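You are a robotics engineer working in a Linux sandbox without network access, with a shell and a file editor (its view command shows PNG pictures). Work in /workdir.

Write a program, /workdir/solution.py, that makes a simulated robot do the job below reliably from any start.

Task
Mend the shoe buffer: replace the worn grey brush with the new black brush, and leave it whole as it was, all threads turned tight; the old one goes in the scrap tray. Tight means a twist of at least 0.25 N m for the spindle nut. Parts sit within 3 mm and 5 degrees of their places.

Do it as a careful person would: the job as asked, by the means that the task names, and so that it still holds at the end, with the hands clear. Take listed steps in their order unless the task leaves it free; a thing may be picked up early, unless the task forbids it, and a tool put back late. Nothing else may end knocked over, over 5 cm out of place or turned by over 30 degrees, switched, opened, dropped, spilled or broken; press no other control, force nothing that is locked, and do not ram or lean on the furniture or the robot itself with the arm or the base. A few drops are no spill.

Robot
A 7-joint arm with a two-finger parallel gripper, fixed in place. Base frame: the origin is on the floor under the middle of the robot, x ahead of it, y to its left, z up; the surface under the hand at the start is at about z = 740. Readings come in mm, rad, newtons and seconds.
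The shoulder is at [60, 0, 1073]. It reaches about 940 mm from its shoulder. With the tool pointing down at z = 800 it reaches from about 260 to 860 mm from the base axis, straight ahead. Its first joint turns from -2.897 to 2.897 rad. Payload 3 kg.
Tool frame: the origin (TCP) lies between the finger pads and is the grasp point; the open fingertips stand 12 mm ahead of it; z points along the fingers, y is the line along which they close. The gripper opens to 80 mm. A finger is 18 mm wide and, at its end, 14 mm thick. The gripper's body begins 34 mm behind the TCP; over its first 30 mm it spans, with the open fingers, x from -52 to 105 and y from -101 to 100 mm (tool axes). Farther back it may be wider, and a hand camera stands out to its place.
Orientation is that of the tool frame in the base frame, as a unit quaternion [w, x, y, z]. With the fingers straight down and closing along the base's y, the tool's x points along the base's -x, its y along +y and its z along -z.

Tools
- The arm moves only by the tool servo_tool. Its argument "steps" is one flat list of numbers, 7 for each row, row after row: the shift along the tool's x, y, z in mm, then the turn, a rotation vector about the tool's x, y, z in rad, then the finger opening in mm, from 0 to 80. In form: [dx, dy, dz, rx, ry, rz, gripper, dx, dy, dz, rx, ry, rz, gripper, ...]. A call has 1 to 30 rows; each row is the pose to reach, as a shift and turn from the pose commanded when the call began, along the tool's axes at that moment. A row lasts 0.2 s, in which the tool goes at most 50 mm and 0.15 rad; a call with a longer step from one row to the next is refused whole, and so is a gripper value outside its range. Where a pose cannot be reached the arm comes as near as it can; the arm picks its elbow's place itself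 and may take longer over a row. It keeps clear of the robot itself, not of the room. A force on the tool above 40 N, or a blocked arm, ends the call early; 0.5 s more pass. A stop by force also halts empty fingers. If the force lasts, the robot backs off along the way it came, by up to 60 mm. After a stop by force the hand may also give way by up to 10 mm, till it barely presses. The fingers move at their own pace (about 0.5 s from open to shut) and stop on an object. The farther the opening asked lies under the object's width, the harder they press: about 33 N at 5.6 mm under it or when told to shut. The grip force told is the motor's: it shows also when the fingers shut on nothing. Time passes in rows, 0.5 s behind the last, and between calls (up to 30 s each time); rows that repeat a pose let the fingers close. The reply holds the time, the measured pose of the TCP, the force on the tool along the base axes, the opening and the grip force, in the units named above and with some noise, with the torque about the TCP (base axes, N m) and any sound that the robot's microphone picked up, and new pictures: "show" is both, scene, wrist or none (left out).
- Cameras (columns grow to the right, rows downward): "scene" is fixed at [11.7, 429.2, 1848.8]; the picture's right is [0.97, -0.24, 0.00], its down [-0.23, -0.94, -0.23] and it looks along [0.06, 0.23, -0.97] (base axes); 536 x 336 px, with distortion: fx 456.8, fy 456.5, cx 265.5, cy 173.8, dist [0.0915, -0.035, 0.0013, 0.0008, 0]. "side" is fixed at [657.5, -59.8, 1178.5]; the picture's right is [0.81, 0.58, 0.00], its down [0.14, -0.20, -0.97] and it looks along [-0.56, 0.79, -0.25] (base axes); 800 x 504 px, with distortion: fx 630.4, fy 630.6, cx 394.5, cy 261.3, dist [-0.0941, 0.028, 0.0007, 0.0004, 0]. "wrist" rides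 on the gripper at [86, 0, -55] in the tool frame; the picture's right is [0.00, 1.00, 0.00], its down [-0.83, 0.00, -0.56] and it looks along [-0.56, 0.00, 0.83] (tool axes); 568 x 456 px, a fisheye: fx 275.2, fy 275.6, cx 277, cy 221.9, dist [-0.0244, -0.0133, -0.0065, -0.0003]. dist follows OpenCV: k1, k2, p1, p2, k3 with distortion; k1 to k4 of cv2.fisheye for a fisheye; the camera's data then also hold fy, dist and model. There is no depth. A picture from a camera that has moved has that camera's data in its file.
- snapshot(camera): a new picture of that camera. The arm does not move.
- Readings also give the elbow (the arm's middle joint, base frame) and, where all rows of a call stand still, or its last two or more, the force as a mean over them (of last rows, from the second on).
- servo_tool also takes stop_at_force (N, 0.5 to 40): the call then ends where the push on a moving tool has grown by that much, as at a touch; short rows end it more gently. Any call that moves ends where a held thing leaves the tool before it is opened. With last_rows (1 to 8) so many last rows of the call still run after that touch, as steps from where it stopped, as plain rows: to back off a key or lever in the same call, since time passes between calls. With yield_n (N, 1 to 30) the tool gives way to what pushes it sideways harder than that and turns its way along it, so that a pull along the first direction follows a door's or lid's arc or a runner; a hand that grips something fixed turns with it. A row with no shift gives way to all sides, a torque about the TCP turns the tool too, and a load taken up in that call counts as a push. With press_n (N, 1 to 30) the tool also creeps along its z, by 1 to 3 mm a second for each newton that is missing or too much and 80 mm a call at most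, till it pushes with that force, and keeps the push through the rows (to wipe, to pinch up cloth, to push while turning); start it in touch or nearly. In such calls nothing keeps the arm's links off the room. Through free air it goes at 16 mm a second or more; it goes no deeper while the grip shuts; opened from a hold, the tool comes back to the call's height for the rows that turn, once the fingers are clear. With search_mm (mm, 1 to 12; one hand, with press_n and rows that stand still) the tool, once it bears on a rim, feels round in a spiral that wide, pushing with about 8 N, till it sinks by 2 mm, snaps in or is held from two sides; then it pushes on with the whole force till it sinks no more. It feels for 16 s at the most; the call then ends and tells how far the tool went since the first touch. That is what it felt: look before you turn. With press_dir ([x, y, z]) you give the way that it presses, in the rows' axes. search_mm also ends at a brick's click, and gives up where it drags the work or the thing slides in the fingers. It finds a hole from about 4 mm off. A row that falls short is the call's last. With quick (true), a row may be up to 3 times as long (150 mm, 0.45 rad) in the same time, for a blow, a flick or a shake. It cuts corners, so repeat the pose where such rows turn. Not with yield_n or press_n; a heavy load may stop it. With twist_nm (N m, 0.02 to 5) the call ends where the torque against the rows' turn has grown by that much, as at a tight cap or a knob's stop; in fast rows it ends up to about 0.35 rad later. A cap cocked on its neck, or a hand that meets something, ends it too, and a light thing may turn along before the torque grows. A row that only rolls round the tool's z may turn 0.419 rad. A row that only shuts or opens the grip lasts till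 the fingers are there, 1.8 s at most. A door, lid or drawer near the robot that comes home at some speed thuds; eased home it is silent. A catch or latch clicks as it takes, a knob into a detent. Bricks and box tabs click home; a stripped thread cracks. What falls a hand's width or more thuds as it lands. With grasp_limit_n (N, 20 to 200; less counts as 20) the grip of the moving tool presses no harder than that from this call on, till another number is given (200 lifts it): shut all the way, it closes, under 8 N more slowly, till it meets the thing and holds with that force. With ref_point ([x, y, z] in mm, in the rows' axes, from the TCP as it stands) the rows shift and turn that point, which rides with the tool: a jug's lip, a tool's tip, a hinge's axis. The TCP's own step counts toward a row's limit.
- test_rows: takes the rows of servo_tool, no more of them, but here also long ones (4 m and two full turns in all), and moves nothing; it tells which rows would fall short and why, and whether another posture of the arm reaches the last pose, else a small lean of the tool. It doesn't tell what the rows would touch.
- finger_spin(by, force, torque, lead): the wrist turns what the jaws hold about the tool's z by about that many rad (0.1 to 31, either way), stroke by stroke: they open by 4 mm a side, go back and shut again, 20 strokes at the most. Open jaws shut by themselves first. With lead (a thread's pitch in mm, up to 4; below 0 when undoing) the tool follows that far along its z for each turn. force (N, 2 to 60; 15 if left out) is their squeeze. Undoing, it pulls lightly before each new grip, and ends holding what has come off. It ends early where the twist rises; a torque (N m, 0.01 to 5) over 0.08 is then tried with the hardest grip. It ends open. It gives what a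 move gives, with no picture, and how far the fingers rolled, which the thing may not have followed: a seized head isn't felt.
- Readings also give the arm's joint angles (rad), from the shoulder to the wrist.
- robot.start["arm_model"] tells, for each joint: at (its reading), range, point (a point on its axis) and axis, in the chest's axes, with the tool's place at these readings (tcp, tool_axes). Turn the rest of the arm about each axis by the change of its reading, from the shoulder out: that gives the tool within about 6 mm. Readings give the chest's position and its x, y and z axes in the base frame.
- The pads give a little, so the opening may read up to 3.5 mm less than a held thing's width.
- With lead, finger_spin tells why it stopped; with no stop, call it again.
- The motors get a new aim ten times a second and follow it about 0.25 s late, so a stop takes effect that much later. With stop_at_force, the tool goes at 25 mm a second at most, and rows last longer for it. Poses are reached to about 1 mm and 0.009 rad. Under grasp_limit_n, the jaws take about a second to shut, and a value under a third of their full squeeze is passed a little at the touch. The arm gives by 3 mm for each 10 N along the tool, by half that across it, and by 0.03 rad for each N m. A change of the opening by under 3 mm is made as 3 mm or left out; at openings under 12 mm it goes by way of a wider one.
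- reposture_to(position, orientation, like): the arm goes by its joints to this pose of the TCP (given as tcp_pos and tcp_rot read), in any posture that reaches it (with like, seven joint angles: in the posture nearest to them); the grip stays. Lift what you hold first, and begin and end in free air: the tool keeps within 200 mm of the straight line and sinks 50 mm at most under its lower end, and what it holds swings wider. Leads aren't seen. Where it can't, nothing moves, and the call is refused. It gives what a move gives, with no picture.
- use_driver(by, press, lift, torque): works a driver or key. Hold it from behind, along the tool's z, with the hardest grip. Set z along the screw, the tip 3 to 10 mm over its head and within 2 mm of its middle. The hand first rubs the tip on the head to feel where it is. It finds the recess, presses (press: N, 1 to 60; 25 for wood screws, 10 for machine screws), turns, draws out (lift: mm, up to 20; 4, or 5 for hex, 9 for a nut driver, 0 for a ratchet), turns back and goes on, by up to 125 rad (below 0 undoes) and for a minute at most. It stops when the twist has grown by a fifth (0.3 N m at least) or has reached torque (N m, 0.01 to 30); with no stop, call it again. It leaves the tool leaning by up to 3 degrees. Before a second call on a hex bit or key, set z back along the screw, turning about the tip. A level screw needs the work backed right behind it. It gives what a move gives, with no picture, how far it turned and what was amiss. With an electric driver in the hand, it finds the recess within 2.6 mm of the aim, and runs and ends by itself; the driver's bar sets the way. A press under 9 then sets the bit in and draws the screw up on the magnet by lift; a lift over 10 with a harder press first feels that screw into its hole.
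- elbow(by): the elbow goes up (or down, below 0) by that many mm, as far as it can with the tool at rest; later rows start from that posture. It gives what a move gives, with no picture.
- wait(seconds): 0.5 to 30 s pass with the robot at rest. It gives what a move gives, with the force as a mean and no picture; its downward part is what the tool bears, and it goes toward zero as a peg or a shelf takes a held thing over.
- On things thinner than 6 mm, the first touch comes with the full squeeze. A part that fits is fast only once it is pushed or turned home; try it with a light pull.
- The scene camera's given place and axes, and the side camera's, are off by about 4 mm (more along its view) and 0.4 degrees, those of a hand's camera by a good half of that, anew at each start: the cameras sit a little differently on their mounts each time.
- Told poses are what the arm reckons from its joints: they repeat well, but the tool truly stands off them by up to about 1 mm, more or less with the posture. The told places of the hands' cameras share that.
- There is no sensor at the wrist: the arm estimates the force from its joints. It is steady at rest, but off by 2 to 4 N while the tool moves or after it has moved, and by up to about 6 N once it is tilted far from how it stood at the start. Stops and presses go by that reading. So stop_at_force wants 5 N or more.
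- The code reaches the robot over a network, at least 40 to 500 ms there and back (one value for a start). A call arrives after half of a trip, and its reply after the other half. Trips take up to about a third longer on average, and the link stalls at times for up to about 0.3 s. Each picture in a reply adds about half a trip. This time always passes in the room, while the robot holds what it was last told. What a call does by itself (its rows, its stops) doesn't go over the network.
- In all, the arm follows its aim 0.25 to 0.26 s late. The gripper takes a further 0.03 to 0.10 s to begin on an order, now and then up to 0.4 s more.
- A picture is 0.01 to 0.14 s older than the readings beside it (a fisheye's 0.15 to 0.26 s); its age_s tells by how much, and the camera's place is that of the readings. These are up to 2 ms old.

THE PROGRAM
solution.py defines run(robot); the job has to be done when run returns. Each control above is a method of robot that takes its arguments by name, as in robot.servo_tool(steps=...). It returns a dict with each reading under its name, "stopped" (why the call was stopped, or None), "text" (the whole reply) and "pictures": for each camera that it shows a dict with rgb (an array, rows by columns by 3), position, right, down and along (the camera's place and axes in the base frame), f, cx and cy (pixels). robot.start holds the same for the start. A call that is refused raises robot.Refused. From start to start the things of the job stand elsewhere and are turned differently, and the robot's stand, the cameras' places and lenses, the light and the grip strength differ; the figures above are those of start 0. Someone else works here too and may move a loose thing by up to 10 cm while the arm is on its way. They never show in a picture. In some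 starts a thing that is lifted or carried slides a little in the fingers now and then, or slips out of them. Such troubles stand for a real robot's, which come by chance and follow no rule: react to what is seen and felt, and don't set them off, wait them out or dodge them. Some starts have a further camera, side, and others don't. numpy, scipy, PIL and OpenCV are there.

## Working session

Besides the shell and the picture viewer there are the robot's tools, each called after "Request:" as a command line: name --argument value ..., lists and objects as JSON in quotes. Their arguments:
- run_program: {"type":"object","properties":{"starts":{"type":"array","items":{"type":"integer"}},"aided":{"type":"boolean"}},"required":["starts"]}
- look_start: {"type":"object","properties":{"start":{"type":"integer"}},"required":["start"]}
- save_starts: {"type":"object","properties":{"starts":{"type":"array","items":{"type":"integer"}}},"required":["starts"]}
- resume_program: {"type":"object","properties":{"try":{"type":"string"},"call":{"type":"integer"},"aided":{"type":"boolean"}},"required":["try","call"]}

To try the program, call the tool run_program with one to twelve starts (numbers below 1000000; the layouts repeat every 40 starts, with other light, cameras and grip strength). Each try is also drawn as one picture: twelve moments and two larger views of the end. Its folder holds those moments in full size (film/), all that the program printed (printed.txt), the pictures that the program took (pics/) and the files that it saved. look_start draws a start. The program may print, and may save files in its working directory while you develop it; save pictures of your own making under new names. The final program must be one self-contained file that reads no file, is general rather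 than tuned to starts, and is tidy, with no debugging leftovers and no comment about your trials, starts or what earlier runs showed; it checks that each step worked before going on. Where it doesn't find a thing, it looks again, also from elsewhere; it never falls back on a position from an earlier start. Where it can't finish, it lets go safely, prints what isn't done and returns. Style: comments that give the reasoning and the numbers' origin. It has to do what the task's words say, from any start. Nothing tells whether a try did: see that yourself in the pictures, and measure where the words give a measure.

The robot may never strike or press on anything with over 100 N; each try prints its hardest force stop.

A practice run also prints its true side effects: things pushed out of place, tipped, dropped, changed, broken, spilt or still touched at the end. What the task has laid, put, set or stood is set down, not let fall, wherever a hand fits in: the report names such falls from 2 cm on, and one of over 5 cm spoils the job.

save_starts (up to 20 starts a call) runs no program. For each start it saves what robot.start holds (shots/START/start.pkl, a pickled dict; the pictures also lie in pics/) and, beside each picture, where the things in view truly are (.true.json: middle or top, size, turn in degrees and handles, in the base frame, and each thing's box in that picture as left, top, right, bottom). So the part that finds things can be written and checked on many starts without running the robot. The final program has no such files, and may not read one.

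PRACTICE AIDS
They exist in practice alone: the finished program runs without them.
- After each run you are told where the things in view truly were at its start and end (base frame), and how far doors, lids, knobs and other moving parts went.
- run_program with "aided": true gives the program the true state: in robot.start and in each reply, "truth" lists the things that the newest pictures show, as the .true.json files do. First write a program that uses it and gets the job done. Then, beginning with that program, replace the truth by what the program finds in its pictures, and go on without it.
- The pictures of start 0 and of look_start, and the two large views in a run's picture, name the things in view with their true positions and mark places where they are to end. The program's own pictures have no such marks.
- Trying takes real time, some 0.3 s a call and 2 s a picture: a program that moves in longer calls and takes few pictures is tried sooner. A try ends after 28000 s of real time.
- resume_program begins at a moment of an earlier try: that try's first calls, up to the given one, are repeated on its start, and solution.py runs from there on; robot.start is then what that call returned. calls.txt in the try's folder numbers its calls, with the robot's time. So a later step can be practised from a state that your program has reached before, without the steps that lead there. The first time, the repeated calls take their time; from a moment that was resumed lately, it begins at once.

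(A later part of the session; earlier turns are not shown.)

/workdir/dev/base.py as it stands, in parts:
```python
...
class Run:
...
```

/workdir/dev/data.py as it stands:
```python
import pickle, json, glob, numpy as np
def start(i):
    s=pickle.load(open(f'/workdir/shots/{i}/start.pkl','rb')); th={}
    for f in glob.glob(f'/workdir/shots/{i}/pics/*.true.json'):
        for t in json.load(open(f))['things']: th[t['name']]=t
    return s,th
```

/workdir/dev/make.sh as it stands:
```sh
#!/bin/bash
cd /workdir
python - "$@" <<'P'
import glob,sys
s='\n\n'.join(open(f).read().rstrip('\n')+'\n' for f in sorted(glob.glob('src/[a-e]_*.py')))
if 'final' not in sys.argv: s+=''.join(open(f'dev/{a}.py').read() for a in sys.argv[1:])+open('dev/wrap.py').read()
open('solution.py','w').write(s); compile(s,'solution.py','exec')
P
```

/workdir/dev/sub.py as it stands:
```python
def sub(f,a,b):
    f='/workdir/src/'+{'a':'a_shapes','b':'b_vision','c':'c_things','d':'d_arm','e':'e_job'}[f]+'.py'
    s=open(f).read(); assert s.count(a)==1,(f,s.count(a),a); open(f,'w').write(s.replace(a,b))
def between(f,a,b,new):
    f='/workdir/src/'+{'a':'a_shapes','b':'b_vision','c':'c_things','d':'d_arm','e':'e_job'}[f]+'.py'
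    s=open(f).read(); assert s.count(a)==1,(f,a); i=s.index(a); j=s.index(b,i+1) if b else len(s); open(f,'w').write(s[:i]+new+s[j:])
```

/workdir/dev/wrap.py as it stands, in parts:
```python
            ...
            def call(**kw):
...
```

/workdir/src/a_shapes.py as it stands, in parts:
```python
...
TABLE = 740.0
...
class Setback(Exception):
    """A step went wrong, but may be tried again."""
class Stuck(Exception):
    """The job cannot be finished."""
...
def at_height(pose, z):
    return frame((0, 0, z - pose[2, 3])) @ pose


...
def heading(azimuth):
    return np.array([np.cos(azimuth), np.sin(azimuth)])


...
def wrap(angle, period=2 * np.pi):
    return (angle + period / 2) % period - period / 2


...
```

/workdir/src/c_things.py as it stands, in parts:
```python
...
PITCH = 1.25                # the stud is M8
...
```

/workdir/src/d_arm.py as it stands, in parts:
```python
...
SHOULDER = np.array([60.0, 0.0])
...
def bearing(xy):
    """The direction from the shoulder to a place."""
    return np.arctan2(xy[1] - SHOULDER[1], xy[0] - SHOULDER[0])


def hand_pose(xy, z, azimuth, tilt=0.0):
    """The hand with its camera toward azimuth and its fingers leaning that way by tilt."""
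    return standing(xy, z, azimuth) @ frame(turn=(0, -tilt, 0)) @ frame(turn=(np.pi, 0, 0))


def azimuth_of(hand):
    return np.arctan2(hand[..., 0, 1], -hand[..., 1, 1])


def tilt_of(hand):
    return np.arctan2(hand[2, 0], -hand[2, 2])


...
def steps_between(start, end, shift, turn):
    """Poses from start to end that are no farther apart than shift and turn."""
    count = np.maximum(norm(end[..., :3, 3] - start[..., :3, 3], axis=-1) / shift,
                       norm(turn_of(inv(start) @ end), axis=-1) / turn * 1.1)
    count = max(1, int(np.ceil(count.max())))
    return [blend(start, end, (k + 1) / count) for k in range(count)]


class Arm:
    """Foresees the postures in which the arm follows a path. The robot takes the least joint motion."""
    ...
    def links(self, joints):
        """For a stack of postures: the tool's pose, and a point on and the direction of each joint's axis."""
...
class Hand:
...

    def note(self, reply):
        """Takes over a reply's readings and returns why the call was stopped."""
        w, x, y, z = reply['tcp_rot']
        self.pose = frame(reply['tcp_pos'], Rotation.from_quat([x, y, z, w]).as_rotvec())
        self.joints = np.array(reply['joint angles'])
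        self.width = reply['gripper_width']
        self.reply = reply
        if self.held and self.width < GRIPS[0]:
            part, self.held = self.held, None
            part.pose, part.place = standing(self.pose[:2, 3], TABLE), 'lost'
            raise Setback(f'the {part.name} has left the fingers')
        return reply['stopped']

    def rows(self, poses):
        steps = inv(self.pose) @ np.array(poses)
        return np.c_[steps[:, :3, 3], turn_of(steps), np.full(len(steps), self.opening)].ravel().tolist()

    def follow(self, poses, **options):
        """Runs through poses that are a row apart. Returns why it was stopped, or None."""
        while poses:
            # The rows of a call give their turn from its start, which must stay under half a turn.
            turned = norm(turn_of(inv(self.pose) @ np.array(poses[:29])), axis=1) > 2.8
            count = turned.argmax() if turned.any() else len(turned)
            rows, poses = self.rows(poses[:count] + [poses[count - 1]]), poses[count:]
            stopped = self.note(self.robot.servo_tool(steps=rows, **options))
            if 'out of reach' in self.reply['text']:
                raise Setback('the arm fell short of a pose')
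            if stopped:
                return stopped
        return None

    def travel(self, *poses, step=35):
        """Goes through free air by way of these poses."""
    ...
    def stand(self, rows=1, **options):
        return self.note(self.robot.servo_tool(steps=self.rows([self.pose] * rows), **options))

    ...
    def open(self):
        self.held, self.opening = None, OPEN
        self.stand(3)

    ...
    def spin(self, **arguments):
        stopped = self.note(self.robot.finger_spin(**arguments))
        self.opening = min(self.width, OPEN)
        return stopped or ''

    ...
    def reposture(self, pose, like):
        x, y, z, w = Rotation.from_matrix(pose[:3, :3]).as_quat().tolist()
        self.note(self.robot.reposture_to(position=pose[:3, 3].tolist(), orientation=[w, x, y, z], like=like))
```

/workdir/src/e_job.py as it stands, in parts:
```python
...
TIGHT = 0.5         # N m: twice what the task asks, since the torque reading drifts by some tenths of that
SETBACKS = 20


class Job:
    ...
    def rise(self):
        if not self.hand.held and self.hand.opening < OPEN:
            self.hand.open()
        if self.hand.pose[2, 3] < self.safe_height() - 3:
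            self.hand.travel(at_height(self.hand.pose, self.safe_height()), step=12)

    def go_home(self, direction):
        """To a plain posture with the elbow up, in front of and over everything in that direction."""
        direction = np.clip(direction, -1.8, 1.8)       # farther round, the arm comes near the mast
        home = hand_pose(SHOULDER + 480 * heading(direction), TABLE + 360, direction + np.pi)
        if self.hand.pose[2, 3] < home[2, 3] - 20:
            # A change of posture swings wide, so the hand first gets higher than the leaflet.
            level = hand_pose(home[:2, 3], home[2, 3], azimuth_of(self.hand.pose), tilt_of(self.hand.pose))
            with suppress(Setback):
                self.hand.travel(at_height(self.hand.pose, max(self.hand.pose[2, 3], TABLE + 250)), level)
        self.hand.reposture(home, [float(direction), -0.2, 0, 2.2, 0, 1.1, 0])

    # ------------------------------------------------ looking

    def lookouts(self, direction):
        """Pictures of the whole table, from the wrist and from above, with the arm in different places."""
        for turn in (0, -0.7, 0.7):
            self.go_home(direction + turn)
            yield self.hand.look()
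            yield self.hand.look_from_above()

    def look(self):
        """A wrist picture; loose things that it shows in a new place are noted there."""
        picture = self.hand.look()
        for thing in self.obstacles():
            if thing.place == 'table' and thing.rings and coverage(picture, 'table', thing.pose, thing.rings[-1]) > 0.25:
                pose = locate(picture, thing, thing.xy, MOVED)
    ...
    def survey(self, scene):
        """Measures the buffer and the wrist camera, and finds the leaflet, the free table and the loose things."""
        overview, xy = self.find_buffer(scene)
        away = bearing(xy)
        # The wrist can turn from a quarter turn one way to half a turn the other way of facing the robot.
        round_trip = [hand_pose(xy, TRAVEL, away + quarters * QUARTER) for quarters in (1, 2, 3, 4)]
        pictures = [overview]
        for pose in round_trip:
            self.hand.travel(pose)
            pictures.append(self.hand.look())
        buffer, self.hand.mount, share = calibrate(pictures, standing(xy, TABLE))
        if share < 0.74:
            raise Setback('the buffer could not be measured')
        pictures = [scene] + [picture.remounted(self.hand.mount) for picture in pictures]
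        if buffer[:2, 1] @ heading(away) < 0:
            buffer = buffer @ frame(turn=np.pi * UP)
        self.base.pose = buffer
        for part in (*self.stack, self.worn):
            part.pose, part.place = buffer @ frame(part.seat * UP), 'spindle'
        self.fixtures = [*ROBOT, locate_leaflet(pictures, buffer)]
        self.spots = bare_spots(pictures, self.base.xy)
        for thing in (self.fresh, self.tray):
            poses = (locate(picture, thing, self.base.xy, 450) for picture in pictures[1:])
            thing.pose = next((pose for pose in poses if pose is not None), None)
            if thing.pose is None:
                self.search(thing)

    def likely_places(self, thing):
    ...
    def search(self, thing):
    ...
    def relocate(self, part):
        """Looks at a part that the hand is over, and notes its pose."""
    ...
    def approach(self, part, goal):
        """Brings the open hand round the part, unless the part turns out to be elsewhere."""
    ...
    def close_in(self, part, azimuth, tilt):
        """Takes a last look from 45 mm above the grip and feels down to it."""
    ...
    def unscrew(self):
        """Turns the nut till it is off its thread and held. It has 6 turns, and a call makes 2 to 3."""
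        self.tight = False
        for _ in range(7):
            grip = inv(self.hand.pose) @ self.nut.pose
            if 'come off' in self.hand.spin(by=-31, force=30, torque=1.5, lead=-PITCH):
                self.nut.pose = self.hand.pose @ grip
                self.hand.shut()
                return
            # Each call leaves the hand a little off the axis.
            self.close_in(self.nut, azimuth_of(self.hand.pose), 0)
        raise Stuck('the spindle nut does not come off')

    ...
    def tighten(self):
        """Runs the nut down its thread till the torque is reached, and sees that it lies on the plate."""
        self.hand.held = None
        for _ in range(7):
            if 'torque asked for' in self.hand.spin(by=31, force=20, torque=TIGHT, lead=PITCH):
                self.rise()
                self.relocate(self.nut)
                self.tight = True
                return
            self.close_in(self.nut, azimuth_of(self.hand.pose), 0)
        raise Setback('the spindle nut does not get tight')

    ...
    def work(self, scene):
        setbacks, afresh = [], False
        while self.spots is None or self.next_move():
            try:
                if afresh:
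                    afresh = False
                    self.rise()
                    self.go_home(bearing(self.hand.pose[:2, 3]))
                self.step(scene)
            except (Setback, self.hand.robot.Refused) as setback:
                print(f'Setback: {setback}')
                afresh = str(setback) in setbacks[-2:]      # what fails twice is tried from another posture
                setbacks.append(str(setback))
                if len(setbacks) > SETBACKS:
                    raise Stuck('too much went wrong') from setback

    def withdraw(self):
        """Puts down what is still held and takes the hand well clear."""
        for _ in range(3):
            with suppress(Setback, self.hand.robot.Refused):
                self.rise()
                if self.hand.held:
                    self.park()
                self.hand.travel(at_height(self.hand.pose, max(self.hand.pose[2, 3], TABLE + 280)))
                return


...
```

```bash
cd /workdir; cat > /tmp/ed.py <<'E'
exec(open('/workdir/dev/sub.py').read())
sub('e',"""            if thing.pose is None:
                self.search(thing)
""","""            thing.place = 'lost' if thing.pose is None else 'table'
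""")
sub('e',"if len(setbacks) > SETBACKS:","if len(setbacks) > 25 or setbacks.count(str(setback)) > 5:")
sub('e',"SETBACKS = 20\n","")
E
python /tmp/ed.py; cat > /tmp/t.py <<'E'
exec(open('dev/base.py').read())
import os
for k in sorted(int(d) for d in os.listdir('shots')):
    if k<900000: continue
    s=start(k); s=s[0] if isinstance(s,tuple) else s
    A=Arm(s); q=np.array(s['joint angles'])[None]; _,pts,ax=A.links(q); e,w=pts[0,3],pts[0,5]
    t=(170-e[1])/(w[1]-e[1]); x=e+t*(w-e)
    print(k,np.array(s['tcp_pos']).round(),q[0],'at y=170:',x.round() if 0<t<1.2 else '')
E
python /tmp/t.py
cat > dev/probe.py <<'E'

def run(robot):
    job = Job(robot); h = job.hand
    def show(tag):
        print(tag, h.pose[:3, 3].round(), round(np.degrees(azimuth_of(h.pose))), h.joints.round(2), h.reply['elbow'], h.reply['contact_force'], [l for l in h.reply['text'].split('\n') if 'reach' in l])
    home = hand_pose(SHOULDER + 480 * heading(1.56), TABLE + 360, 1.56 + np.pi)
    show('start')
    def tryhome():
        for d in (1.56, 0.5, -0.5):
            try:
                h.reposture(hand_pose(SHOULDER + 480 * heading(d), TABLE + 460, d + np.pi), [d, -0.2, 0, 2.2, 0, 1.1, 0]); show('home %.1f' % d); return True
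            except robot.Refused as e: print('refused', d)
    az = azimuth_of(h.pose)
    for p in ((-260, 350, 1230), (-340, 200, 1260), (-340, 50, 1300), (-300, -100, 1300), (-150, -280, 1300)):
        try: h.travel(hand_pose(p, p[2], az + wrap(bearing(p) - 2.06)))
        except Setback as e: print(e)
        show('step'); robot.snapshot(camera='side')
        if tryhome(): break
E
dev/make.sh probe
```

```text
900000 [-190.  364. 1109.] [ 0.97 -0.72  1.    2.3   0.61  1.34  1.67] at y=170: [-158.  170. 1322.]
900003 [ -68.  445. 1168.] [ 1.14 -0.39  0.61  2.15  0.22  1.32  1.66] at y=170: [ -34.  170. 1383.]
900016 [ -72.  398. 1198.] [ 1.47 -0.47  0.34  2.19  0.15  1.4   1.75] at y=170: [ -26.  170. 1399.]
900019 [ 340.  341. 1149.] [ 0.87 -0.37  0.01  2.26  0.    1.25  0.88] at y=170: [ 199.  170. 1370.]
900028 [ 346.  371. 1104.] [ 0.91 -0.26  0.    2.27  0.    1.13  0.92] at y=170: [ 190.  170. 1350.]
900030 [ 134.  518. 1191.] [ 1.33 -0.12  0.09  1.9   0.02  1.36  1.42] at y=170: [  82.  170. 1397.]
900043 [ -52.  432. 1115.] [ 1.11 -0.43  0.64  2.31  0.27  1.2   1.6 ] at y=170: [ -34.  170. 1352.]
900056 [  -9.  447. 1094.] [ 0.86 -0.44  0.78  2.33  0.34  1.16  1.45] at y=170: [ -29.  170. 1342.]
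900059 [  59.  462. 1167.] [ 1.04 -0.35  0.47  2.15  0.16  1.31  1.44] at y=170: [  26.  170. 1385.]
900068 [ -88.  442. 1116.] [ 1.32 -0.32  0.52  2.25  0.17  1.18  1.76] at y=170: [ -30.  170. 1359.]
900070 [ 475.  286. 1094.] [ 0.59 -0.15  0.02  2.18  0.    1.11  0.6 ] at y=170: [ 306.  170. 1331.]
900083 [-168.  455. 1150.] [ 1.93 -0.16  0.1   2.05  0.02  1.25  2.02] at y=170: [ -29.  170. 1381.]
900096 [ 374.  383. 1112.] [ 0.87 -0.19  0.02  2.17  0.    1.15  0.88] at y=170: [ 199.  170. 1358.]
900099 [ 140.  430. 1201.] [ 1.34 -0.39  0.04  2.14  0.01  1.39  1.38] at y=170: [  89.  170. 1403.]
900110 [ 472.   41. 1190.] [ 0.05 -0.46  0.04  2.23  0.02  1.37  0.08] at y=170: 
900123 [ -58.  452. 1164.] [ 1.13 -0.37  0.6   2.14  0.21  1.31  1.65] at y=170: [ -28.  170. 1382.]
900136 [ 312.  372. 1110.] [ 1.   -0.33 -0.02  2.32 -0.01  1.15  0.98] at y=170: [ 177.  170. 1350.]
900163 [ -26.  502. 1119.] [ 0.54 -0.35  1.09  2.1   0.33  1.23  1.49] at y=170: [ -39.  170. 1362.]
900176 [  44.  540. 1179.] [ 1.29 -0.07  0.3   1.88  0.02  1.34  1.58] at y=170: [  50.  170. 1392.]
900203 [ 256.  498. 1158.] [ 1.2  -0.09  0.    1.94 -0.    1.28  1.2 ] at y=170: [ 127.  170. 1385.]
```

Request:
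run_program --starts '[3]' --aided true

```text
start 3: the program ran to its end; ended at 12 s after 10 calls; force stops 0; side effects: none; picture: runs/022_start3/film.png
truly, at the start (base frame, mm): black brush middle [424.0, 706.0, 759.0], turned -152.0 degrees; spindle spacer middle [70.0, 690.0, 848.0], turned 0.0 degrees; polishing disc middle [70.0, 690.0, 871.0], turned 0.0 degrees; clamp plate middle [70.0, 690.0, 891.0], turned 0.0 degrees; spindle nut middle [70.0, 690.0, 905.0], turned 0.0 degrees; worn grey brush middle [70.0, 690.0, 821.0], turned 0.0 degrees; scrap top [260.0, 615.0, 744.0], turned 0.0 degrees
truly, at the end (base frame, mm): black brush middle [424.0, 706.0, 759.0], turned -152.0 degrees; spindle spacer middle [70.0, 690.0, 848.0], turned 0.0 degrees; polishing disc middle [70.0, 690.0, 871.0], turned 0.0 degrees; clamp plate middle [70.0, 690.0, 891.0], turned 0.0 degrees; spindle nut middle [70.0, 690.0, 905.0], turned 0.0 degrees; worn grey brush middle [70.0, 690.0, 821.0], turned 0.0 degrees; scrap top [260.0, 615.0, 744.0], turned 0.0 degrees
start [-141.  376. 1202.] -180 [ 0.9 -0.7  0.8  2.1  0.5  1.6  1.6] [-89.9, -97.0, 1346.1] [0.1, 0.1, 0.1] []
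step [-260.  350. 1230.] -165 [ 1.  -0.7  1.   1.9  0.5  1.6  1.6] [-85.0, -87.9, 1352.1] [-1.4, 0.3, -0.1] []
refused 1.56
refused 0.5
refused -0.5
step [-340.  200. 1260.] -145 [ 1.  -1.1  0.9  1.9  0.8  2.   1.3] [-136.9, -174.0, 1267.0] [-2.5, 0.6, 0.1] []
refused 1.56
refused 0.5
home -0.5 [ 482. -230. 1200.] 152 [-0.5 -0.3  0.   2.   0.   1.4 -0. ] [60.1, 0.2, 1400.0] [-3.0, 2.4, -0.1] []
```

```bash
cd /workdir; cat > /tmp/ed.py <<'E'
exec(open('/workdir/dev/sub.py').read())
between('e','    def go_home(self','    # ------------------------------------------------ looking','''    def go_home(self, direction):
        """To a plain posture with the elbow up, in front of and over everything in that direction."""
        home, posture = home_pose(direction)
        if self.hand.pose[2, 3] < home[2, 3] - 20:
            # A change of posture swings wide, so the hand first gets higher than the leaflet.
            level = hand_pose(home[:2, 3], home[2, 3], azimuth_of(self.hand.pose), tilt_of(self.hand.pose))
            with suppress(Setback):
                self.hand.travel(at_height(self.hand.pose, max(self.hand.pose[2, 3], TABLE + 250)), level)
        try:
            self.hand.reposture(home, posture)
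        except Setback:
            if self.hand.pose[0, 3] > 0:
                raise
            self.round_the_mast()
            self.hand.reposture(home, posture)

    def round_the_mast(self):
        """Frees a forearm that is behind the camera mast: on round the robot's back, and then over its shoulder."""
        for _ in range(5):
            behind = SHOULDER + 450 * heading(bearing(self.hand.pose[:2, 3]) + 0.3)
            self.hand.travel(hand_pose(behind, TABLE + 520, azimuth_of(self.hand.pose) + 0.3))
            with suppress(Setback):
                return self.hand.reposture(*home_pose(-0.5, TABLE + 460))

''')
sub('d','''def azimuth_of(hand):''','''def home_pose(direction, z=TABLE + 360):
    """The upright hand at an easy reach in that direction, and about the joint angles that go with it."""
    direction = float(np.clip(direction, -1.8, 1.8))        # farther round, the arm comes near the mast
    return hand_pose(SHOULDER + 480 * heading(direction), z, direction + np.pi), [direction, -0.2, 0, 2.2, 0, 1.1, 0]


def azimuth_of(hand):''')
sub('d','''    def note(self, reply):
''','''    def call(self, control, **arguments):
        """Works one of the robot's controls and returns why it was stopped."""
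        try:
            return self.note(getattr(self.robot, control)(**arguments))
        except self.robot.Refused as refusal:
            raise Setback(f'{control} was refused: {refusal}') from refusal

    def note(self, reply):
''')
sub('d',"self.note(self.robot.servo_tool(steps=rows, **options))","self.call('servo_tool', steps=rows, **options)")
sub('d',"return self.note(self.robot.servo_tool(steps=self.rows([self.pose] * rows), **options))","self.call('servo_tool', steps=self.rows([self.pose] * rows), **options)")
sub('d',"self.note(self.robot.finger_spin(**arguments))","self.call('finger_spin', **arguments)")
sub('d',"self.note(self.robot.reposture_to(position=pose[:3, 3].tolist(), orientation=[w, x, y, z], like=like))","self.call('reposture_to', position=pose[:3, 3].tolist(), orientation=[w, x, y, z], like=like)")
sub('e',"except (Setback, self.hand.robot.Refused) as setback:","except Setback as setback:")
sub('e',"with suppress(Setback, self.hand.robot.Refused):","with suppress(Setback):")
E
python /tmp/ed.py; dev/make.sh
```

```text
(no output)
```

Request:
run_program --starts '[3,900000,13,14,15,16,17,18,19,20,21,22]' --aided true

```text
start 3: the program ran to its end; ended at 9 s after 12 calls; force stops 0; side effects: none; picture: runs/023_start3/film.png
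truly, at the start (base frame, mm): black brush middle [424.0, 706.0, 759.0], turned -152.0 degrees; spindle spacer middle [70.0, 690.0, 848.0], turned 0.0 degrees; polishing disc middle [70.0, 690.0, 871.0], turned 0.0 degrees; clamp plate middle [70.0, 690.0, 891.0], turned 0.0 degrees; spindle nut middle [70.0, 690.0, 905.0], turned 0.0 degrees; worn grey brush middle [70.0, 690.0, 821.0], turned 0.0 degrees; scrap top [260.0, 615.0, 744.0], turned 0.0 degrees
truly, at the end (base frame, mm): black brush middle [424.0, 706.0, 759.0], turned -152.0 degrees; spindle spacer middle [70.0, 690.0, 848.0], turned 0.0 degrees; polishing disc middle [70.0, 690.0, 871.0], turned 0.0 degrees; clamp plate middle [70.0, 690.0, 891.0], turned 0.0 degrees; spindle nut middle [70.0, 690.0, 905.0], turned 0.0 degrees; worn grey brush middle [70.0, 690.0, 821.0], turned 0.0 degrees; scrap top [260.0, 615.0, 744.0], turned 0.0 degrees
Setback: the arm fell short of a pose
Setback: the arm fell short of a pose
Setback: the arm fell short of a pose
Setback: the arm fell short of a pose
Setback: the arm fell short of a pose
Setback: the arm fell short of a pose
Not done: too much went wrong.

start 900000: the program ran to its end; ended at 7 s after 12 calls; force stops 0; side effects: none; picture: runs/023_start900000/film.png
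truly, at the start (base frame, mm): black brush middle [271.0, 791.0, 759.0], turned 78.0 degrees; polishing disc middle [70.0, 690.0, 871.0], turned 0.0 degrees; clamp plate middle [70.0, 690.0, 891.0], turned 0.0 degrees; spindle nut middle [70.0, 690.0, 905.0], turned 0.0 degrees; worn grey brush middle [70.0, 690.0, 821.0], turned 0.0 degrees; scrap top [260.0, 615.0, 744.0], turned 0.0 degrees
truly, at the end (base frame, mm): black brush middle [271.0, 791.0, 759.0], turned 78.0 degrees; polishing disc middle [70.0, 690.0, 871.0], turned 0.0 degrees; clamp plate middle [70.0, 690.0, 891.0], turned 0.0 degrees; spindle nut middle [70.0, 690.0, 905.0], turned 0.0 degrees; worn grey brush middle [70.0, 690.0, 821.0], turned 0.0 degrees; scrap top [260.0, 615.0, 744.0], turned 0.0 degrees
Setback: the arm fell short of a pose
Setback: the arm fell short of a pose
Setback: the arm fell short of a pose
Setback: the arm fell short of a pose
Setback: the arm fell short of a pose
Setback: the arm fell short of a pose
Not done: too much went wrong.

start 13: the program ran to its end; ended at 811 s after 194 calls; force stops 0; side effects: none; picture: runs/023_start13/film.png
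truly, at the start (base frame, mm): black brush middle [885.0, -82.0, 759.0], turned -66.0 degrees; spindle spacer middle [740.0, 180.0, 848.0], turned -90.0 degrees; polishing disc middle [740.0, 180.0, 871.0], turned -90.0 degrees; clamp plate middle [740.0, 180.0, 891.0], turned -90.0 degrees; spindle nut middle [740.0, 180.0, 905.0], turned -90.0 degrees; worn grey brush middle [740.0, 180.0, 821.0], turned -90.0 degrees; scrap top [665.0, -10.0, 744.0], turned -90.0 degrees
truly, at the end (base frame, mm): black brush middle [740.0, 180.0, 821.0], turned -90.0 degrees; spindle spacer middle [740.0, 180.0, 848.0], turned -91.0 degrees; polishing disc middle [740.0, 181.0, 871.0], turned -89.0 degrees; clamp plate middle [740.0, 181.0, 891.0], turned -90.0 degrees; spindle nut middle [740.0, 180.0, 905.0], turned -171.0 degrees; worn grey brush middle [667.0, -10.0, 763.0], turned -119.0 degrees; scrap top [665.0, -10.0, 744.0], turned -90.0 degrees; shoe buffer leaflet middle [1005.0, 226.0, 873.0], turned -77.0 degrees; scrap tray middle [665.0, -10.0, 752.0], turned -90.0 degrees
Done: the black brush is on, the nut is tight and the worn brush is in the tray.

start 14: the program ran to its end; ended at 837 s after 202 calls; force stops 0; side effects: none; picture: runs/023_start14/film.png
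truly, at the start (base frame, mm): black brush middle [765.0, 34.0, 759.0], turned 168.0 degrees; spindle spacer middle [690.0, 180.0, 848.0], turned -90.0 degrees; polishing disc middle [690.0, 180.0, 871.0], turned -90.0 degrees; clamp plate middle [690.0, 180.0, 891.0], turned -90.0 degrees; spindle nut middle [690.0, 180.0, 905.0], turned -90.0 degrees; worn grey brush middle [690.0, 180.0, 821.0], turned -90.0 degrees; scrap top [615.0, -10.0, 744.0], turned -90.0 degrees
truly, at the end (base frame, mm): black brush middle [690.0, 180.0, 821.0], turned 179.0 degrees; spindle spacer middle [690.0, 181.0, 848.0], turned -91.0 degrees; polishing disc middle [690.0, 181.0, 871.0], turned -90.0 degrees; clamp plate middle [690.0, 180.0, 891.0], turned -90.0 degrees; spindle nut middle [690.0, 180.0, 905.0], turned -60.0 degrees; worn grey brush middle [616.0, -10.0, 763.0], turned -120.0 degrees; scrap top [615.0, -10.0, 744.0], turned -90.0 degrees; shoe buffer leaflet middle [965.0, 142.0, 873.0], turned -94.0 degrees; scrap tray middle [615.0, -10.0, 752.0], turned -90.0 degrees
Done: the black brush is on, the nut is tight and the worn brush is in the tray.

start 15: the program ran to its end; ended at 941 s after 199 calls; force stops 0; side effects: none; picture: runs/023_start15/film.png
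truly, at the start (base frame, mm): black brush middle [587.0, -563.0, 759.0], turned -55.0 degrees; polishing disc middle [686.0, -361.0, 871.0], turned -135.0 degrees; clamp plate middle [686.0, -361.0, 891.0], turned -135.0 degrees; spindle nut middle [686.0, -361.0, 905.0], turned -135.0 degrees; worn grey brush middle [686.0, -361.0, 821.0], turned -135.0 degrees; scrap top [498.0, -442.0, 744.0], turned -135.0 degrees
truly, at the end (base frame, mm): black brush middle [686.0, -361.0, 821.0], turned -45.0 degrees; polishing disc middle [685.0, -361.0, 871.0], turned -135.0 degrees; clamp plate middle [686.0, -361.0, 891.0], turned -135.0 degrees; spindle nut middle [686.0, -361.0, 905.0], turned -170.0 degrees; worn grey brush middle [499.0, -443.0, 763.0], turned -165.0 degrees; scrap top [498.0, -442.0, 744.0], turned -135.0 degrees; scrap tray middle [498.0, -442.0, 752.0], turned -135.0 degrees; shoe buffer leaflet middle [955.0, -507.0, 873.0], turned -129.0 degrees
Done: the black brush is on, the nut is tight and the worn brush is in the tray.

start 16: the program ran to its end; ended at 773 s after 191 calls; force stops 0; side effects: none; picture: runs/023_start16/film.png
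truly, at the start (base frame, mm): black brush middle [295.0, 848.0, 759.0], turned 145.0 degrees; spindle spacer middle [20.0, 740.0, 848.0], turned 0.0 degrees; polishing disc middle [20.0, 740.0, 871.0], turned 0.0 degrees; clamp plate middle [20.0, 740.0, 891.0], turned 0.0 degrees; spindle nut middle [20.0, 740.0, 905.0], turned 0.0 degrees; worn grey brush middle [20.0, 740.0, 821.0], turned 0.0 degrees; scrap top [210.0, 665.0, 744.0], turned 0.0 degrees
truly, at the end (base frame, mm): black brush middle [20.0, 740.0, 821.0], turned 90.0 degrees; spindle spacer middle [20.0, 740.0, 848.0], turned 0.0 degrees; polishing disc middle [20.0, 740.0, 871.0], turned 0.0 degrees; clamp plate middle [20.0, 740.0, 891.0], turned 1.0 degrees; spindle nut middle [20.0, 740.0, 905.0], turned -41.0 degrees; worn grey brush middle [210.0, 665.0, 763.0], turned -30.0 degrees; scrap top [210.0, 665.0, 744.0], turned 0.0 degrees; shoe buffer leaflet middle [-86.0, 996.0, 873.0], turned 0.0 degrees; scrap tray middle [210.0, 665.0, 752.0], turned 0.0 degrees
Done: the black brush is on, the nut is tight and the worn brush is in the tray.

start 17: the program ran to its end; ended at 867 s after 203 calls; force stops 0; side effects: none; picture: runs/023_start17/film.png
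truly, at the start (base frame, mm): black brush middle [724.0, 66.0, 759.0], turned 16.0 degrees; polishing disc middle [640.0, 280.0, 871.0], turned -90.0 degrees; clamp plate middle [640.0, 280.0, 891.0], turned -90.0 degrees; spindle nut middle [640.0, 280.0, 905.0], turned -90.0 degrees; worn grey brush middle [640.0, 280.0, 821.0], turned -90.0 degrees; scrap top [565.0, 90.0, 744.0], turned -90.0 degrees
truly, at the end (base frame, mm): black brush middle [640.0, 280.0, 821.0], turned 0.0 degrees; polishing disc middle [640.0, 280.0, 871.0], turned -90.0 degrees; clamp plate middle [640.0, 280.0, 891.0], turned -91.0 degrees; spindle nut middle [640.0, 280.0, 905.0], turned 78.0 degrees; worn grey brush middle [566.0, 91.0, 763.0], turned -105.0 degrees; scrap top [565.0, 90.0, 744.0], turned -90.0 degrees; scrap tray middle [565.0, 90.0, 752.0], turned -90.0 degrees; shoe buffer leaflet middle [923.0, 392.0, 873.0], turned -88.0 degrees
Setback: the clamp plate has been moved
Done: the black brush is on, the nut is tight and the worn brush is in the tray.

start 18: the program ran to its end; ended at 856 s after 191 calls; force stops 0; side effects: none; picture: runs/023_start18/film.png
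truly, at the start (base frame, mm): black brush middle [626.0, 544.0, 759.0], turned 166.0 degrees; polishing disc middle [396.0, 651.0, 871.0], turned -45.0 degrees; clamp plate middle [396.0, 651.0, 891.0], turned -45.0 degrees; spindle nut middle [396.0, 651.0, 905.0], turned -45.0 degrees; worn grey brush middle [396.0, 651.0, 821.0], turned -45.0 degrees; scrap top [477.0, 463.0, 744.0], turned -45.0 degrees
truly, at the end (base frame, mm): black brush middle [396.0, 651.0, 821.0], turned 135.0 degrees; polishing disc middle [396.0, 651.0, 871.0], turned -45.0 degrees; clamp plate middle [396.0, 651.0, 891.0], turned -45.0 degrees; spindle nut middle [396.0, 651.0, 905.0], turned -175.0 degrees; worn grey brush middle [478.0, 463.0, 763.0], turned -75.0 degrees; scrap top [477.0, 463.0, 744.0], turned -45.0 degrees; scrap tray middle [477.0, 463.0, 752.0], turned -45.0 degrees; shoe buffer leaflet middle [668.0, 836.0, 873.0], turned -45.0 degrees
Done: the black brush is on, the nut is tight and the worn brush is in the tray.

start 19: the program ran to its end; ended at 830 s after 194 calls; force stops 0; side effects: none; picture: runs/023_start19/film.png
truly, at the start (base frame, mm): black brush middle [283.0, 762.0, 759.0], turned 6.0 degrees; polishing disc middle [70.0, 690.0, 871.0], turned 0.0 degrees; clamp plate middle [70.0, 690.0, 891.0], turned 0.0 degrees; spindle nut middle [70.0, 690.0, 905.0], turned 0.0 degrees; worn grey brush middle [70.0, 690.0, 821.0], turned 0.0 degrees; scrap top [260.0, 615.0, 744.0], turned 0.0 degrees
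truly, at the end (base frame, mm): black brush middle [71.0, 690.0, 821.0], turned 1.0 degrees; polishing disc middle [71.0, 690.0, 871.0], turned 0.0 degrees; clamp plate middle [70.0, 690.0, 891.0], turned -1.0 degrees; spindle nut middle [70.0, 690.0, 905.0], turned -136.0 degrees; worn grey brush middle [261.0, 617.0, 763.0], turned 0.0 degrees; scrap top [260.0, 615.0, 744.0], turned 0.0 degrees; shoe buffer leaflet middle [131.0, 940.0, 873.0], turned 1.0 degrees; scrap tray middle [260.0, 615.0, 752.0], turned 0.0 degrees
Done: the black brush is on, the nut is tight and the worn brush is in the tray.

start 20: the program ran to its end; ended at 847 s after 207 calls; force stops 0; side effects: none; picture: runs/023_start20/film.png
truly, at the start (base frame, mm): black brush middle [800.0, -50.0, 759.0], turned -11.0 degrees; polishing disc middle [690.0, 180.0, 871.0], turned -90.0 degrees; clamp plate middle [690.0, 180.0, 891.0], turned -90.0 degrees; spindle nut middle [690.0, 180.0, 905.0], turned -90.0 degrees; worn grey brush middle [690.0, 180.0, 821.0], turned -90.0 degrees; scrap top [615.0, -10.0, 744.0], turned -90.0 degrees; scrap tray middle [615.0, -10.0, 752.0], turned -90.0 degrees
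truly, at the end (base frame, mm): black brush middle [690.0, 180.0, 821.0], turned 1.0 degrees; polishing disc middle [690.0, 180.0, 871.0], turned -93.0 degrees; clamp plate middle [690.0, 181.0, 891.0], turned -90.0 degrees; spindle nut middle [690.0, 180.0, 905.0], turned -176.0 degrees; worn grey brush middle [616.0, -9.0, 763.0], turned -120.0 degrees; scrap top [615.0, -10.0, 744.0], turned -90.0 degrees; shoe buffer leaflet middle [916.0, 338.0, 873.0], turned -95.0 degrees; scrap tray middle [615.0, -10.0, 752.0], turned -90.0 degrees
Setback: the clamp plate has left the fingers
Done: the black brush is on, the nut is tight and the worn brush is in the tray.

start 21: the program ran to its end; ended at 832 s after 209 calls; force stops 0; side effects: none; picture: runs/023_start21/film.png
truly, at the start (base frame, mm): black brush middle [890.0, 30.0, 759.0], turned -83.0 degrees; polishing disc middle [790.0, 180.0, 871.0], turned -90.0 degrees; clamp plate middle [790.0, 180.0, 891.0], turned -90.0 degrees; spindle nut middle [790.0, 180.0, 905.0], turned -90.0 degrees; worn grey brush middle [790.0, 180.0, 821.0], turned -90.0 degrees; scrap top [715.0, -10.0, 744.0], turned -90.0 degrees; scrap tray middle [715.0, -10.0, 752.0], turned -90.0 degrees
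truly, at the end (base frame, mm): black brush middle [790.0, 181.0, 821.0], turned -90.0 degrees; polishing disc middle [790.0, 180.0, 871.0], turned -90.0 degrees; clamp plate middle [790.0, 180.0, 891.0], turned -90.0 degrees; spindle nut middle [790.0, 180.0, 905.0], turned -144.0 degrees; worn grey brush middle [720.0, -9.0, 763.0], turned -104.0 degrees; scrap top [715.0, -10.0, 744.0], turned -90.0 degrees; scrap tray middle [715.0, -10.0, 752.0], turned -90.0 degrees; shoe buffer leaflet middle [1097.0, 162.0, 873.0], turned -87.0 degrees
Setback: the spindle spacer has left the fingers
Done: the black brush is on, the nut is tight and the worn brush is in the tray.

start 22: the program ran to its end; ended at 1258 s after 222 calls; force stops 0; side effects: none; picture: runs/023_start22/film.png
truly, at the start (base frame, mm): black brush middle [795.0, -5.0, 759.0], turned -161.0 degrees; polishing disc middle [690.0, 230.0, 871.0], turned -90.0 degrees; clamp plate middle [690.0, 230.0, 891.0], turned -90.0 degrees; spindle nut middle [690.0, 230.0, 905.0], turned -90.0 degrees; worn grey brush middle [690.0, 230.0, 821.0], turned -90.0 degrees; scrap top [615.0, 40.0, 744.0], turned -90.0 degrees
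truly, at the end (base frame, mm): black brush middle [690.0, 230.0, 821.0], turned -179.0 degrees; polishing disc middle [690.0, 230.0, 871.0], turned -89.0 degrees; clamp plate middle [690.0, 230.0, 891.0], turned -90.0 degrees; spindle nut middle [690.0, 230.0, 905.0], turned -171.0 degrees; worn grey brush middle [616.0, 40.0, 763.0], turned -121.0 degrees; scrap top [615.0, 40.0, 744.0], turned -90.0 degrees; shoe buffer leaflet middle [913.0, 332.0, 873.0], turned -85.0 degrees; scrap tray middle [615.0, 40.0, 752.0], turned -90.0 degrees
Setback: the arm fell short of a pose
Done: the black brush is on, the nut is tight and the worn brush is in the tray.
```

```bash
cd /workdir; cut -c1-330 runs/023_start3/trace.txt | head -8; cut -c1-330 runs/023_start900000/trace.txt | head -6; echo; grep -B8 -A12 SETBACK runs/023_start22/trace.txt | cut -c1-420; echo; grep spin runs/023_start22/trace.txt | grep -v locate | cut -c1-420
```

```text
  SETBACK reposture_to was refused: it found no way there; nothing moved
  1   2.0 survey.find_buffer.go_home.round_the_mast.travel [-188.1  351.8 1225.5] az -173 t -0.2 F [-1.9  0.6  0.1] w 70.0 |  
  SETBACK the arm fell short of a pose
  SETBACK reposture_to was refused: it found no way there; nothing moved
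  2   3.6 survey.find_buffer.go_home.round_the_mast.travel [-188.   351.9 1225.5] az -173 t -0.1 F [-2.   0.6  0.1] w 70.0 |  
  SETBACK the arm fell short of a pose
  SETBACK reposture_to was refused: it found no way there; nothing moved
  3   4.8 go_home.round_the_mast.travel [-188.   351.9 1225.5] az -173 t -0.1 F [-2.   0.6  0.1] w 70.0 |  
  SETBACK reposture_to was refused: it found no way there; nothing moved
  1   2.2 survey.find_buffer.go_home.round_the_mast.travel [-263.7  302.5 1218.1] az -168 t -0.0 F [ 2.1 -2.   0.7] w 69.9 |  
  SETBACK the arm fell short of a pose
  SETBACK reposture_to was refused: it found no way there; nothing moved
  2   3.4 survey.find_buffer.go_home.round_the_mast.travel [-263.4  302.7 1217.8] az -168 t -0.0 F [ 2.1 -1.9  0.5] w 69.9 |  
  SETBACK the arm fell short of a pose

181 684.8 move.mount.tighten.close_in.feel [689.1 230.9 914.3] az 72 t 0.2 F [-1.7 -2.1  1. ] w 55.4 |  
182 748.5 move.mount.tighten.spin [690.5 229.9 911.9] az 72 t 0.3 F [-1.  -0.9 -0.4] w 55.4 |  fingers rolled: 15.708 strokes: 6
183 750.2 move.mount.tighten.close_in.travel [688.4 230.8 958.9] az 72 t -0.2 F [-2.9 -0.3 -0.8] w 55.4 |  
184 751.2 move.mount.tighten.close_in.relocate.look.look [688.5 230.8 958.8] az 72 t -0.2 F [-2.8 -0.4 -0.8] w 55.4 |  
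       locate_on_spindle spindle nut [689.3 231.2 897.3] lean 0.0 share 0.79 err [-0.7  1.2  1.3] yaw 33.9 true tilt 0
185 755.7 move.mount.tighten.close_in.feel [689.8 231.4 911.6] az 72 t -0.2 F [-3.2 -0.1 -1.7] w 55.4 |  
186 817.7 move.mount.tighten.spin [688.6 228.6 914.8] az 45 t -0.3 F [-1.8 -1.4 -1.2] w 56.2 |  fingers rolled: 9.425 strokes: 6
187 819.1 move.mount.tighten.close_in.travel [688.5 232.8 948.5] az 45 t -0.2 F [-1.3 -0.2 -1.7] w 56.2 |  
  SETBACK the arm fell short of a pose
188 820.7 rise.open [688.5 232.8 948.5] az 45 t -0.2 F [-1.5  0.  -1.7] w 70.2 |  
       plan 48 feasible 22 best 2.09 0.2s
189 822.6 move.take.approach.travel [689.  231.6 945.9] az 61 t -0.0 F [-1.1 -0.4 -0.8] w 70.2 |  
190 823.6 move.take.approach.relocate.look.look [689.  231.4 945.9] az 61 t -0.2 F [-1.1 -0.3 -0.8] w 70.2 |  
       locate_on_spindle spindle nut [689.4 231.3 896.8] lean 0.0 share 0.75 err [-0.6  1.3  0.8] yaw -21.1 true tilt 0
191 825.1 move.take.approach.close_in.travel [689.  231.  956.5] az 61 t 0.0 F [-1.   0.7 -1.6] w 70.2 |  
192 826.1 move.take.approach.close_in.relocate.look.look [689.1 230.9 956.3] az 61 t 0.0 F [-0.9  0.5 -1.7] w 70.2 |  
       locate_on_spindle spindle nut [689.2 231.3 896.6] lean 0.0 share 0.78 err [-0.8  1.3  0.6] yaw -21.1 true tilt 0
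193 830.6 move.take.approach.close_in.feel [689.2 231.3 910.3] az 61 t -0.2 F [-1.  -0.8  0.8] w 70.2 |  
194 900.9 move.take.unscrew.spin [689.9 230.  913.8] az -9 t 0.1 F [-1.  -1.5 -0.6] w 56.4 |  fingers rolled: -17.628 strokes: 6
195 902.4 move.take.unscrew.close_in.travel [689.1 231.4 955.6] az -9 t -0.1 F [-1.3 -1.3 -2. ] w 56.4 |  
196 903.4 move.take.unscrew.close_in.relocate.look.look [689.1 231.4 955.4] az -9 t -0.1 F [-1.3 -1.2 -2. ] w 56.4 |  

 17 102.3 move.take.unscrew.spin [690.7 229.8 912.8] az 55 t -0.2 F [ 0.5 -1.6  0. ] w 55.4 |  fingers rolled: -13.265 strokes: 5
 21 186.3 move.take.unscrew.spin [690.4 229.8 915.9] az 56 t 0.4 F [ 1.1  0.1 -0.8] w 55.4 |  fingers rolled: -15.708 strokes: 6
 25 239.4 move.take.unscrew.spin [690.5 229.6 922.6] az 56 t -0.5 F [-0.1  0.  -1.5] w 36.4 | it has come off its thread and is still held fingers rolled: -9.425 strokes: 4 stopped: it has come off its thread and is still held
178 677.6 move.mount.tighten.spin [690.4 229.9 913.8] az 72 t 0.3 F [-1.8 -0.4 -2.1] w 55.4 |  fingers rolled: 19.373 strokes: 7
182 748.5 move.mount.tighten.spin [690.5 229.9 911.9] az 72 t 0.3 F [-1.  -0.9 -0.4] w 55.4 |  fingers rolled: 15.708 strokes: 6
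186 817.7 move.mount.tighten.spin [688.6 228.6 914.8] az 45 t -0.3 F [-1.8 -1.4 -1.2] w 56.2 |  fingers rolled: 9.425 strokes: 6
194 900.9 move.take.unscrew.spin [689.9 230.  913.8] az -9 t 0.1 F [-1.  -1.5 -0.6] w 56.4 |  fingers rolled: -17.628 strokes: 6
198 970.6 move.take.unscrew.spin [690.4 229.8 916.4] az 51 t -0.7 F [-2.1 -1.1 -0.7] w 55.4 |  fingers rolled: -13.614 strokes: 5
202 1023.5 move.take.unscrew.spin [690.1 230.1 922.8] az 51 t -0.5 F [-2.8 -0.1 -1.2] w 36.4 | it has come off its thread and is still held fingers rolled: -9.425 strokes: 4 stopped: it has come off its thread and is still held
210 1103.3 move.mount.tighten.spin [690.8 230.2 915.5] az 72 t -0.3 F [-1.7 -2.3 -0.3] w 55.4 |  fingers rolled: 20.42 strokes: 7
214 1174.8 move.mount.tighten.spin [690.5 229.6 911.6] az 72 t 0.2 F [-1.8  0.3 -1. ] w 55.4 |  fingers rolled: 15.708 strokes: 6
218 1251.6 move.mount.tighten.spin [690.7 230.1 910.5] az -129 t 0.3 F [-2.5 -2.2 -0.6] w 55.4 | the twist at the wrist rose to the torque asked for fingers rolled: 9.669 strokes: 7 stopped: the twist at the wrist rose to the torque asked for
```

```bash
cd /workdir; cat > /tmp/t.py <<'E'
exec(open('dev/base.py').read())
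for name,ns in (('023_start3',(1,2)),('023_start900000',(1,2)),('023_start22',(177,178,181,182,185,186,187,188,194,217,218))):
    R=Run(name)
    for n in ns:
        r=R.log[n][1]; print(name,n,np.array(r['joint angles']),r['elbow'],r['moment'],[l for l in r['text'].split('\n') if 'reach' in l or 'stroke' in l or 'roll' in l])
print(R.start['arm_model']['range'])
E
python /tmp/t.py; grep -h "tighten.spin" runs/02[03]*/trace.txt | awk '{print}' | sed 's/.*w [0-9.]* |//' | cut -c1-110 | sort | uniq -c | sort -rn | head -60
```

```text
023_start3 1 [ 0.98 -0.73  0.84  2.06  0.52  1.61  1.58] [-87.0, -107.9, 1344.1] [-0.04, -0.12, -0.05] ["out of reach, approached as far as the arm can: row 3 (row 3: the arm would meet the robot's body; short by 29.0 mm and 0.052 rad)"]
023_start3 2 [ 0.98 -0.73  0.84  2.06  0.52  1.61  1.58] [-87.0, -107.9, 1344.1] [-0.04, -0.14, -0.05] ["out of reach, approached as far as the arm can: row 1 (row 1: the arm would meet the robot's body; short by 34.0 mm and 0.07 rad)"]
023_start900000 1 [ 1.13 -0.73  0.89  2.05  0.55  1.6   1.68] [-70.9, -128.9, 1343.0] [0.31, 0.15, 0.06] ["out of reach, approached as far as the arm can: row 5 (row 5: the arm would meet the robot's body; short by 22.0 mm and 0.035 rad)"]
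023_start900000 2 [ 1.13 -0.73  0.9   2.05  0.55  1.6   1.68] [-71.1, -128.0, 1342.9] [0.28, 0.13, 0.07] ["out of reach, approached as far as the arm can: row 1 (row 1: the arm would meet the robot's body; short by 28.0 mm and 0.052 rad)"]
023_start22 177 [ 0.01  0.58  0.4   1.71 -0.27  0.91 -1.28] [295.9, 32.9, 1296.9] [-0.01, -0.13, 0.08] []
023_start22 178 [ 0.65  0.57 -0.35  1.72  0.24  0.89  2.09] [265.0, 120.0, 1297.2] [0.01, -0.12, 0.01] ['fingers rolled: 19.373', 'strokes: 7']
023_start22 181 [ 0.71  0.58 -0.41  1.71  0.29  0.91  2.06] [262.0, 129.0, 1294.9] [0.23, -0.14, 0.19] []
023_start22 182 [ 0.7   0.58 -0.4   1.71  0.28  0.9   2.07] [263.1, 128.0, 1295.1] [0.08, 0.08, -0.01] ['fingers rolled: 15.708', 'strokes: 6']
023_start22 185 [ 0.75  0.6  -0.46  1.7   0.32  0.92  2.05] [261.1, 135.9, 1291.9] [-0.02, -0.2, 0.17] []
023_start22 186 [ 1.33  1.51 -1.63  1.62  1.5   1.63  2.07] [214.9, 285.8, 1097.1] [0.16, -0.03, 0.05] ['fingers rolled: 9.425', 'strokes: 6']
023_start22 187 [ 1.32  1.53 -1.72  1.6   1.52  1.72  2.07] [218.0, 284.9, 1097.2] [0.01, 0.06, -0.01] ['out of reach, approached as far as the arm can: row 3 (row 3: joint 7 at its end (1 is at the shoulder); short by 8.0 mm and 0.0 rad)']
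023_start22 188 [ 1.32  1.53 -1.72  1.6   1.52  1.72  2.07] [218.0, 284.9, 1097.2] [0.0, 0.02, -0.01] []
023_start22 194 [ 0.29  0.55  0.07  1.71 -0.06  0.89 -2.6 ] [282.9, 72.9, 1300.0] [0.18, 0.04, -0.02] ['fingers rolled: -17.628', 'strokes: 6']
023_start22 217 [ 0.74  0.6  -0.45  1.71  0.31  0.9   2.05] [261.2, 135.0, 1293.1] [0.13, -0.12, 0.12] []
023_start22 218 [ 0.39  0.55 -0.05  1.71  0.03  0.88 -0.55] [279.1, 86.0, 1299.0] [0.26, -0.13, 0.02] ['fingers rolled: 9.669', 'strokes: 7']
[[-2.86234, 2.86234], [-1.72788, 1.72788], [-2.86234, 2.86234], [0.10472, 3.03687], [-2.86234, 2.86234], [-0.57596, 3.12414], [-3.64774, 2.07694]]
     18   fingers rolled: 15.708 strokes: 6
      5   fingers rolled: 19.373 strokes: 7
      3   fingers rolled: 19.722 strokes: 7
      2   fingers rolled: 20.071 strokes: 7
      2   fingers rolled: 19.897 strokes: 7
      2   fingers rolled: 19.024 strokes: 7
      1  the twist at the wrist rose to the torque asked for fingers rolled: 9.669 strokes: 7 stopped: the twist at th
      1  the twist at the wrist rose to the torque asked for fingers rolled: 8.674 strokes: 7 stopped: the twist at th
      1  the twist at the wrist rose to the torque asked for fingers rolled: 7.487 strokes: 6 stopped: the twist at th
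      1  the twist at the wrist rose to the torque asked for fingers rolled: 7.103 strokes: 5 stopped: the twist at th
      1  the twist at the wrist rose to the torque asked for fingers rolled: 6.929 strokes: 5 stopped: the twist at th
      1  the twist at the wrist rose to the torque asked for fingers rolled: 6.894 strokes: 7 stopped: the twist at th
      1  the twist at the wrist rose to the torque asked for fingers rolled: 6.423 strokes: 6 stopped: the twist at th
      1  the twist at the wrist rose to the torque asked for fingers rolled: 6.039 strokes: 5 stopped: the twist at th
      1  the twist at the wrist rose to the torque asked for fingers rolled: 5.114 strokes: 4 stopped: the twist at th
      1  the twist at the wrist rose to the torque asked for fingers rolled: 5.096 strokes: 4 stopped: the twist at th
      1  the twist at the wrist rose to the torque asked for fingers rolled: 4.241 strokes: 7 stopped: the twist at th
      1  the twist at the wrist rose to the torque asked for fingers rolled: 3.456 strokes: 4 stopped: the twist at th
      1  the twist at the wrist rose to the torque asked for fingers rolled: 3.246 strokes: 4 stopped: the twist at th
      1  the twist at the wrist rose to the torque asked for fingers rolled: 2.478 strokes: 4 stopped: the twist at th
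      1  the twist at the wrist rose to the torque asked for fingers rolled: 2.356 strokes: 4 stopped: the twist at th
      1  the twist at the wrist rose to the torque asked for fingers rolled: 12.619 strokes: 9 stopped: the twist at t
      1  the twist at the wrist rose to the torque asked for fingers rolled: 10.629 strokes: 8 stopped: the twist at t
      1  the twist at the wrist rose to the torque asked for fingers rolled: 1.92 strokes: 3 stopped: the twist at the
      1  the twist at the wrist rose to the torque asked for fingers rolled: 1.449 strokes: 2 stopped: the twist at th
      1   fingers rolled: 9.442 strokes: 8
      1   fingers rolled: 9.425 strokes: 6
      1   fingers rolled: 21.118 strokes: 7
      1   fingers rolled: 20.42 strokes: 7
      1   fingers rolled: 20.246 strokes: 7
      1   fingers rolled: 18.326 strokes: 7
      1   fingers rolled: 16.93 strokes: 6
      1   fingers rolled: 16.755 strokes: 6
      1   fingers rolled: 16.057 strokes: 6
      1   fingers rolled: 15.533 strokes: 6
```

```bash
cd /workdir; cat > /tmp/ed.py <<'E'
exec(open('/workdir/dev/sub.py').read())
sub('e',"""            # Each call leaves the hand a little off the axis.
            self.close_in(self.nut, azimuth_of(self.hand.pose), 0)
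        raise Stuck('the spindle nut does not come off')""","""            # A call leaves the hand a little off the axis and the wrist at its end, so the grip is planned anew.
            self.rise()
            self.approach(self.nut, 'table')
        raise Setback('the spindle nut does not come off')""")
sub('e',"""            if 'torque asked for' in self.hand.spin(by=31, force=20, torque=TIGHT, lead=PITCH):
                self.rise()
                self.relocate(self.nut)
                self.tight = True
                return
            self.close_in(self.nut, azimuth_of(self.hand.pose), 0)
""","""            self.tight = 'torque asked for' in self.hand.spin(by=31, force=20, torque=TIGHT, lead=PITCH)
            self.rise()
            if self.tight:
                return self.relocate(self.nut)
            self.approach(self.nut, 'spindle')
""")
E
python /tmp/ed.py
cat > dev/probe.py <<'E'

def run(robot):
    job = Job(robot); h = job.hand
    def show(tag):
        print(tag, h.pose[:3, 3].round(), round(np.degrees(azimuth_of(h.pose))), h.joints.round(2), h.reply['elbow'], h.reply['contact_force'], [l[40:] for l in h.reply['text'].split('\n') if 'reach' in l])
    show('start')
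    for r in (420, 480, 540):
        for z in (1100, 1150, 1200):
            rows = []; last = h.pose
            for k in (1, 2, 3):
                nxt = hand_pose(SHOULDER + r * heading(bearing(h.pose[:2, 3]) + 0.3 * k), z, azimuth_of(h.pose) + 0.3 * k)
                rows += steps_between(last, nxt, 35, 0.13); last = nxt
            print(r, z, len(rows), robot.test_rows(steps=h.rows(rows))['text'][:150].replace('\n', ' | '))
    for k in range(5):
        try: h.travel(hand_pose(SHOULDER + 480 * heading(bearing(h.pose[:2, 3]) + 0.3), 1140, azimuth_of(h.pose) + 0.3))
        except Setback as e: print(e)
        show('step')
        for d, z in ((-0.5, 1100), (-0.5, 1200), (-1.2, 1200)):
            try: h.reposture(*home_pose(d, z)); show('home'); return
            except Setback as e: print('refused', d, z)
E
dev/make.sh probe
```

```text
(no output)
```

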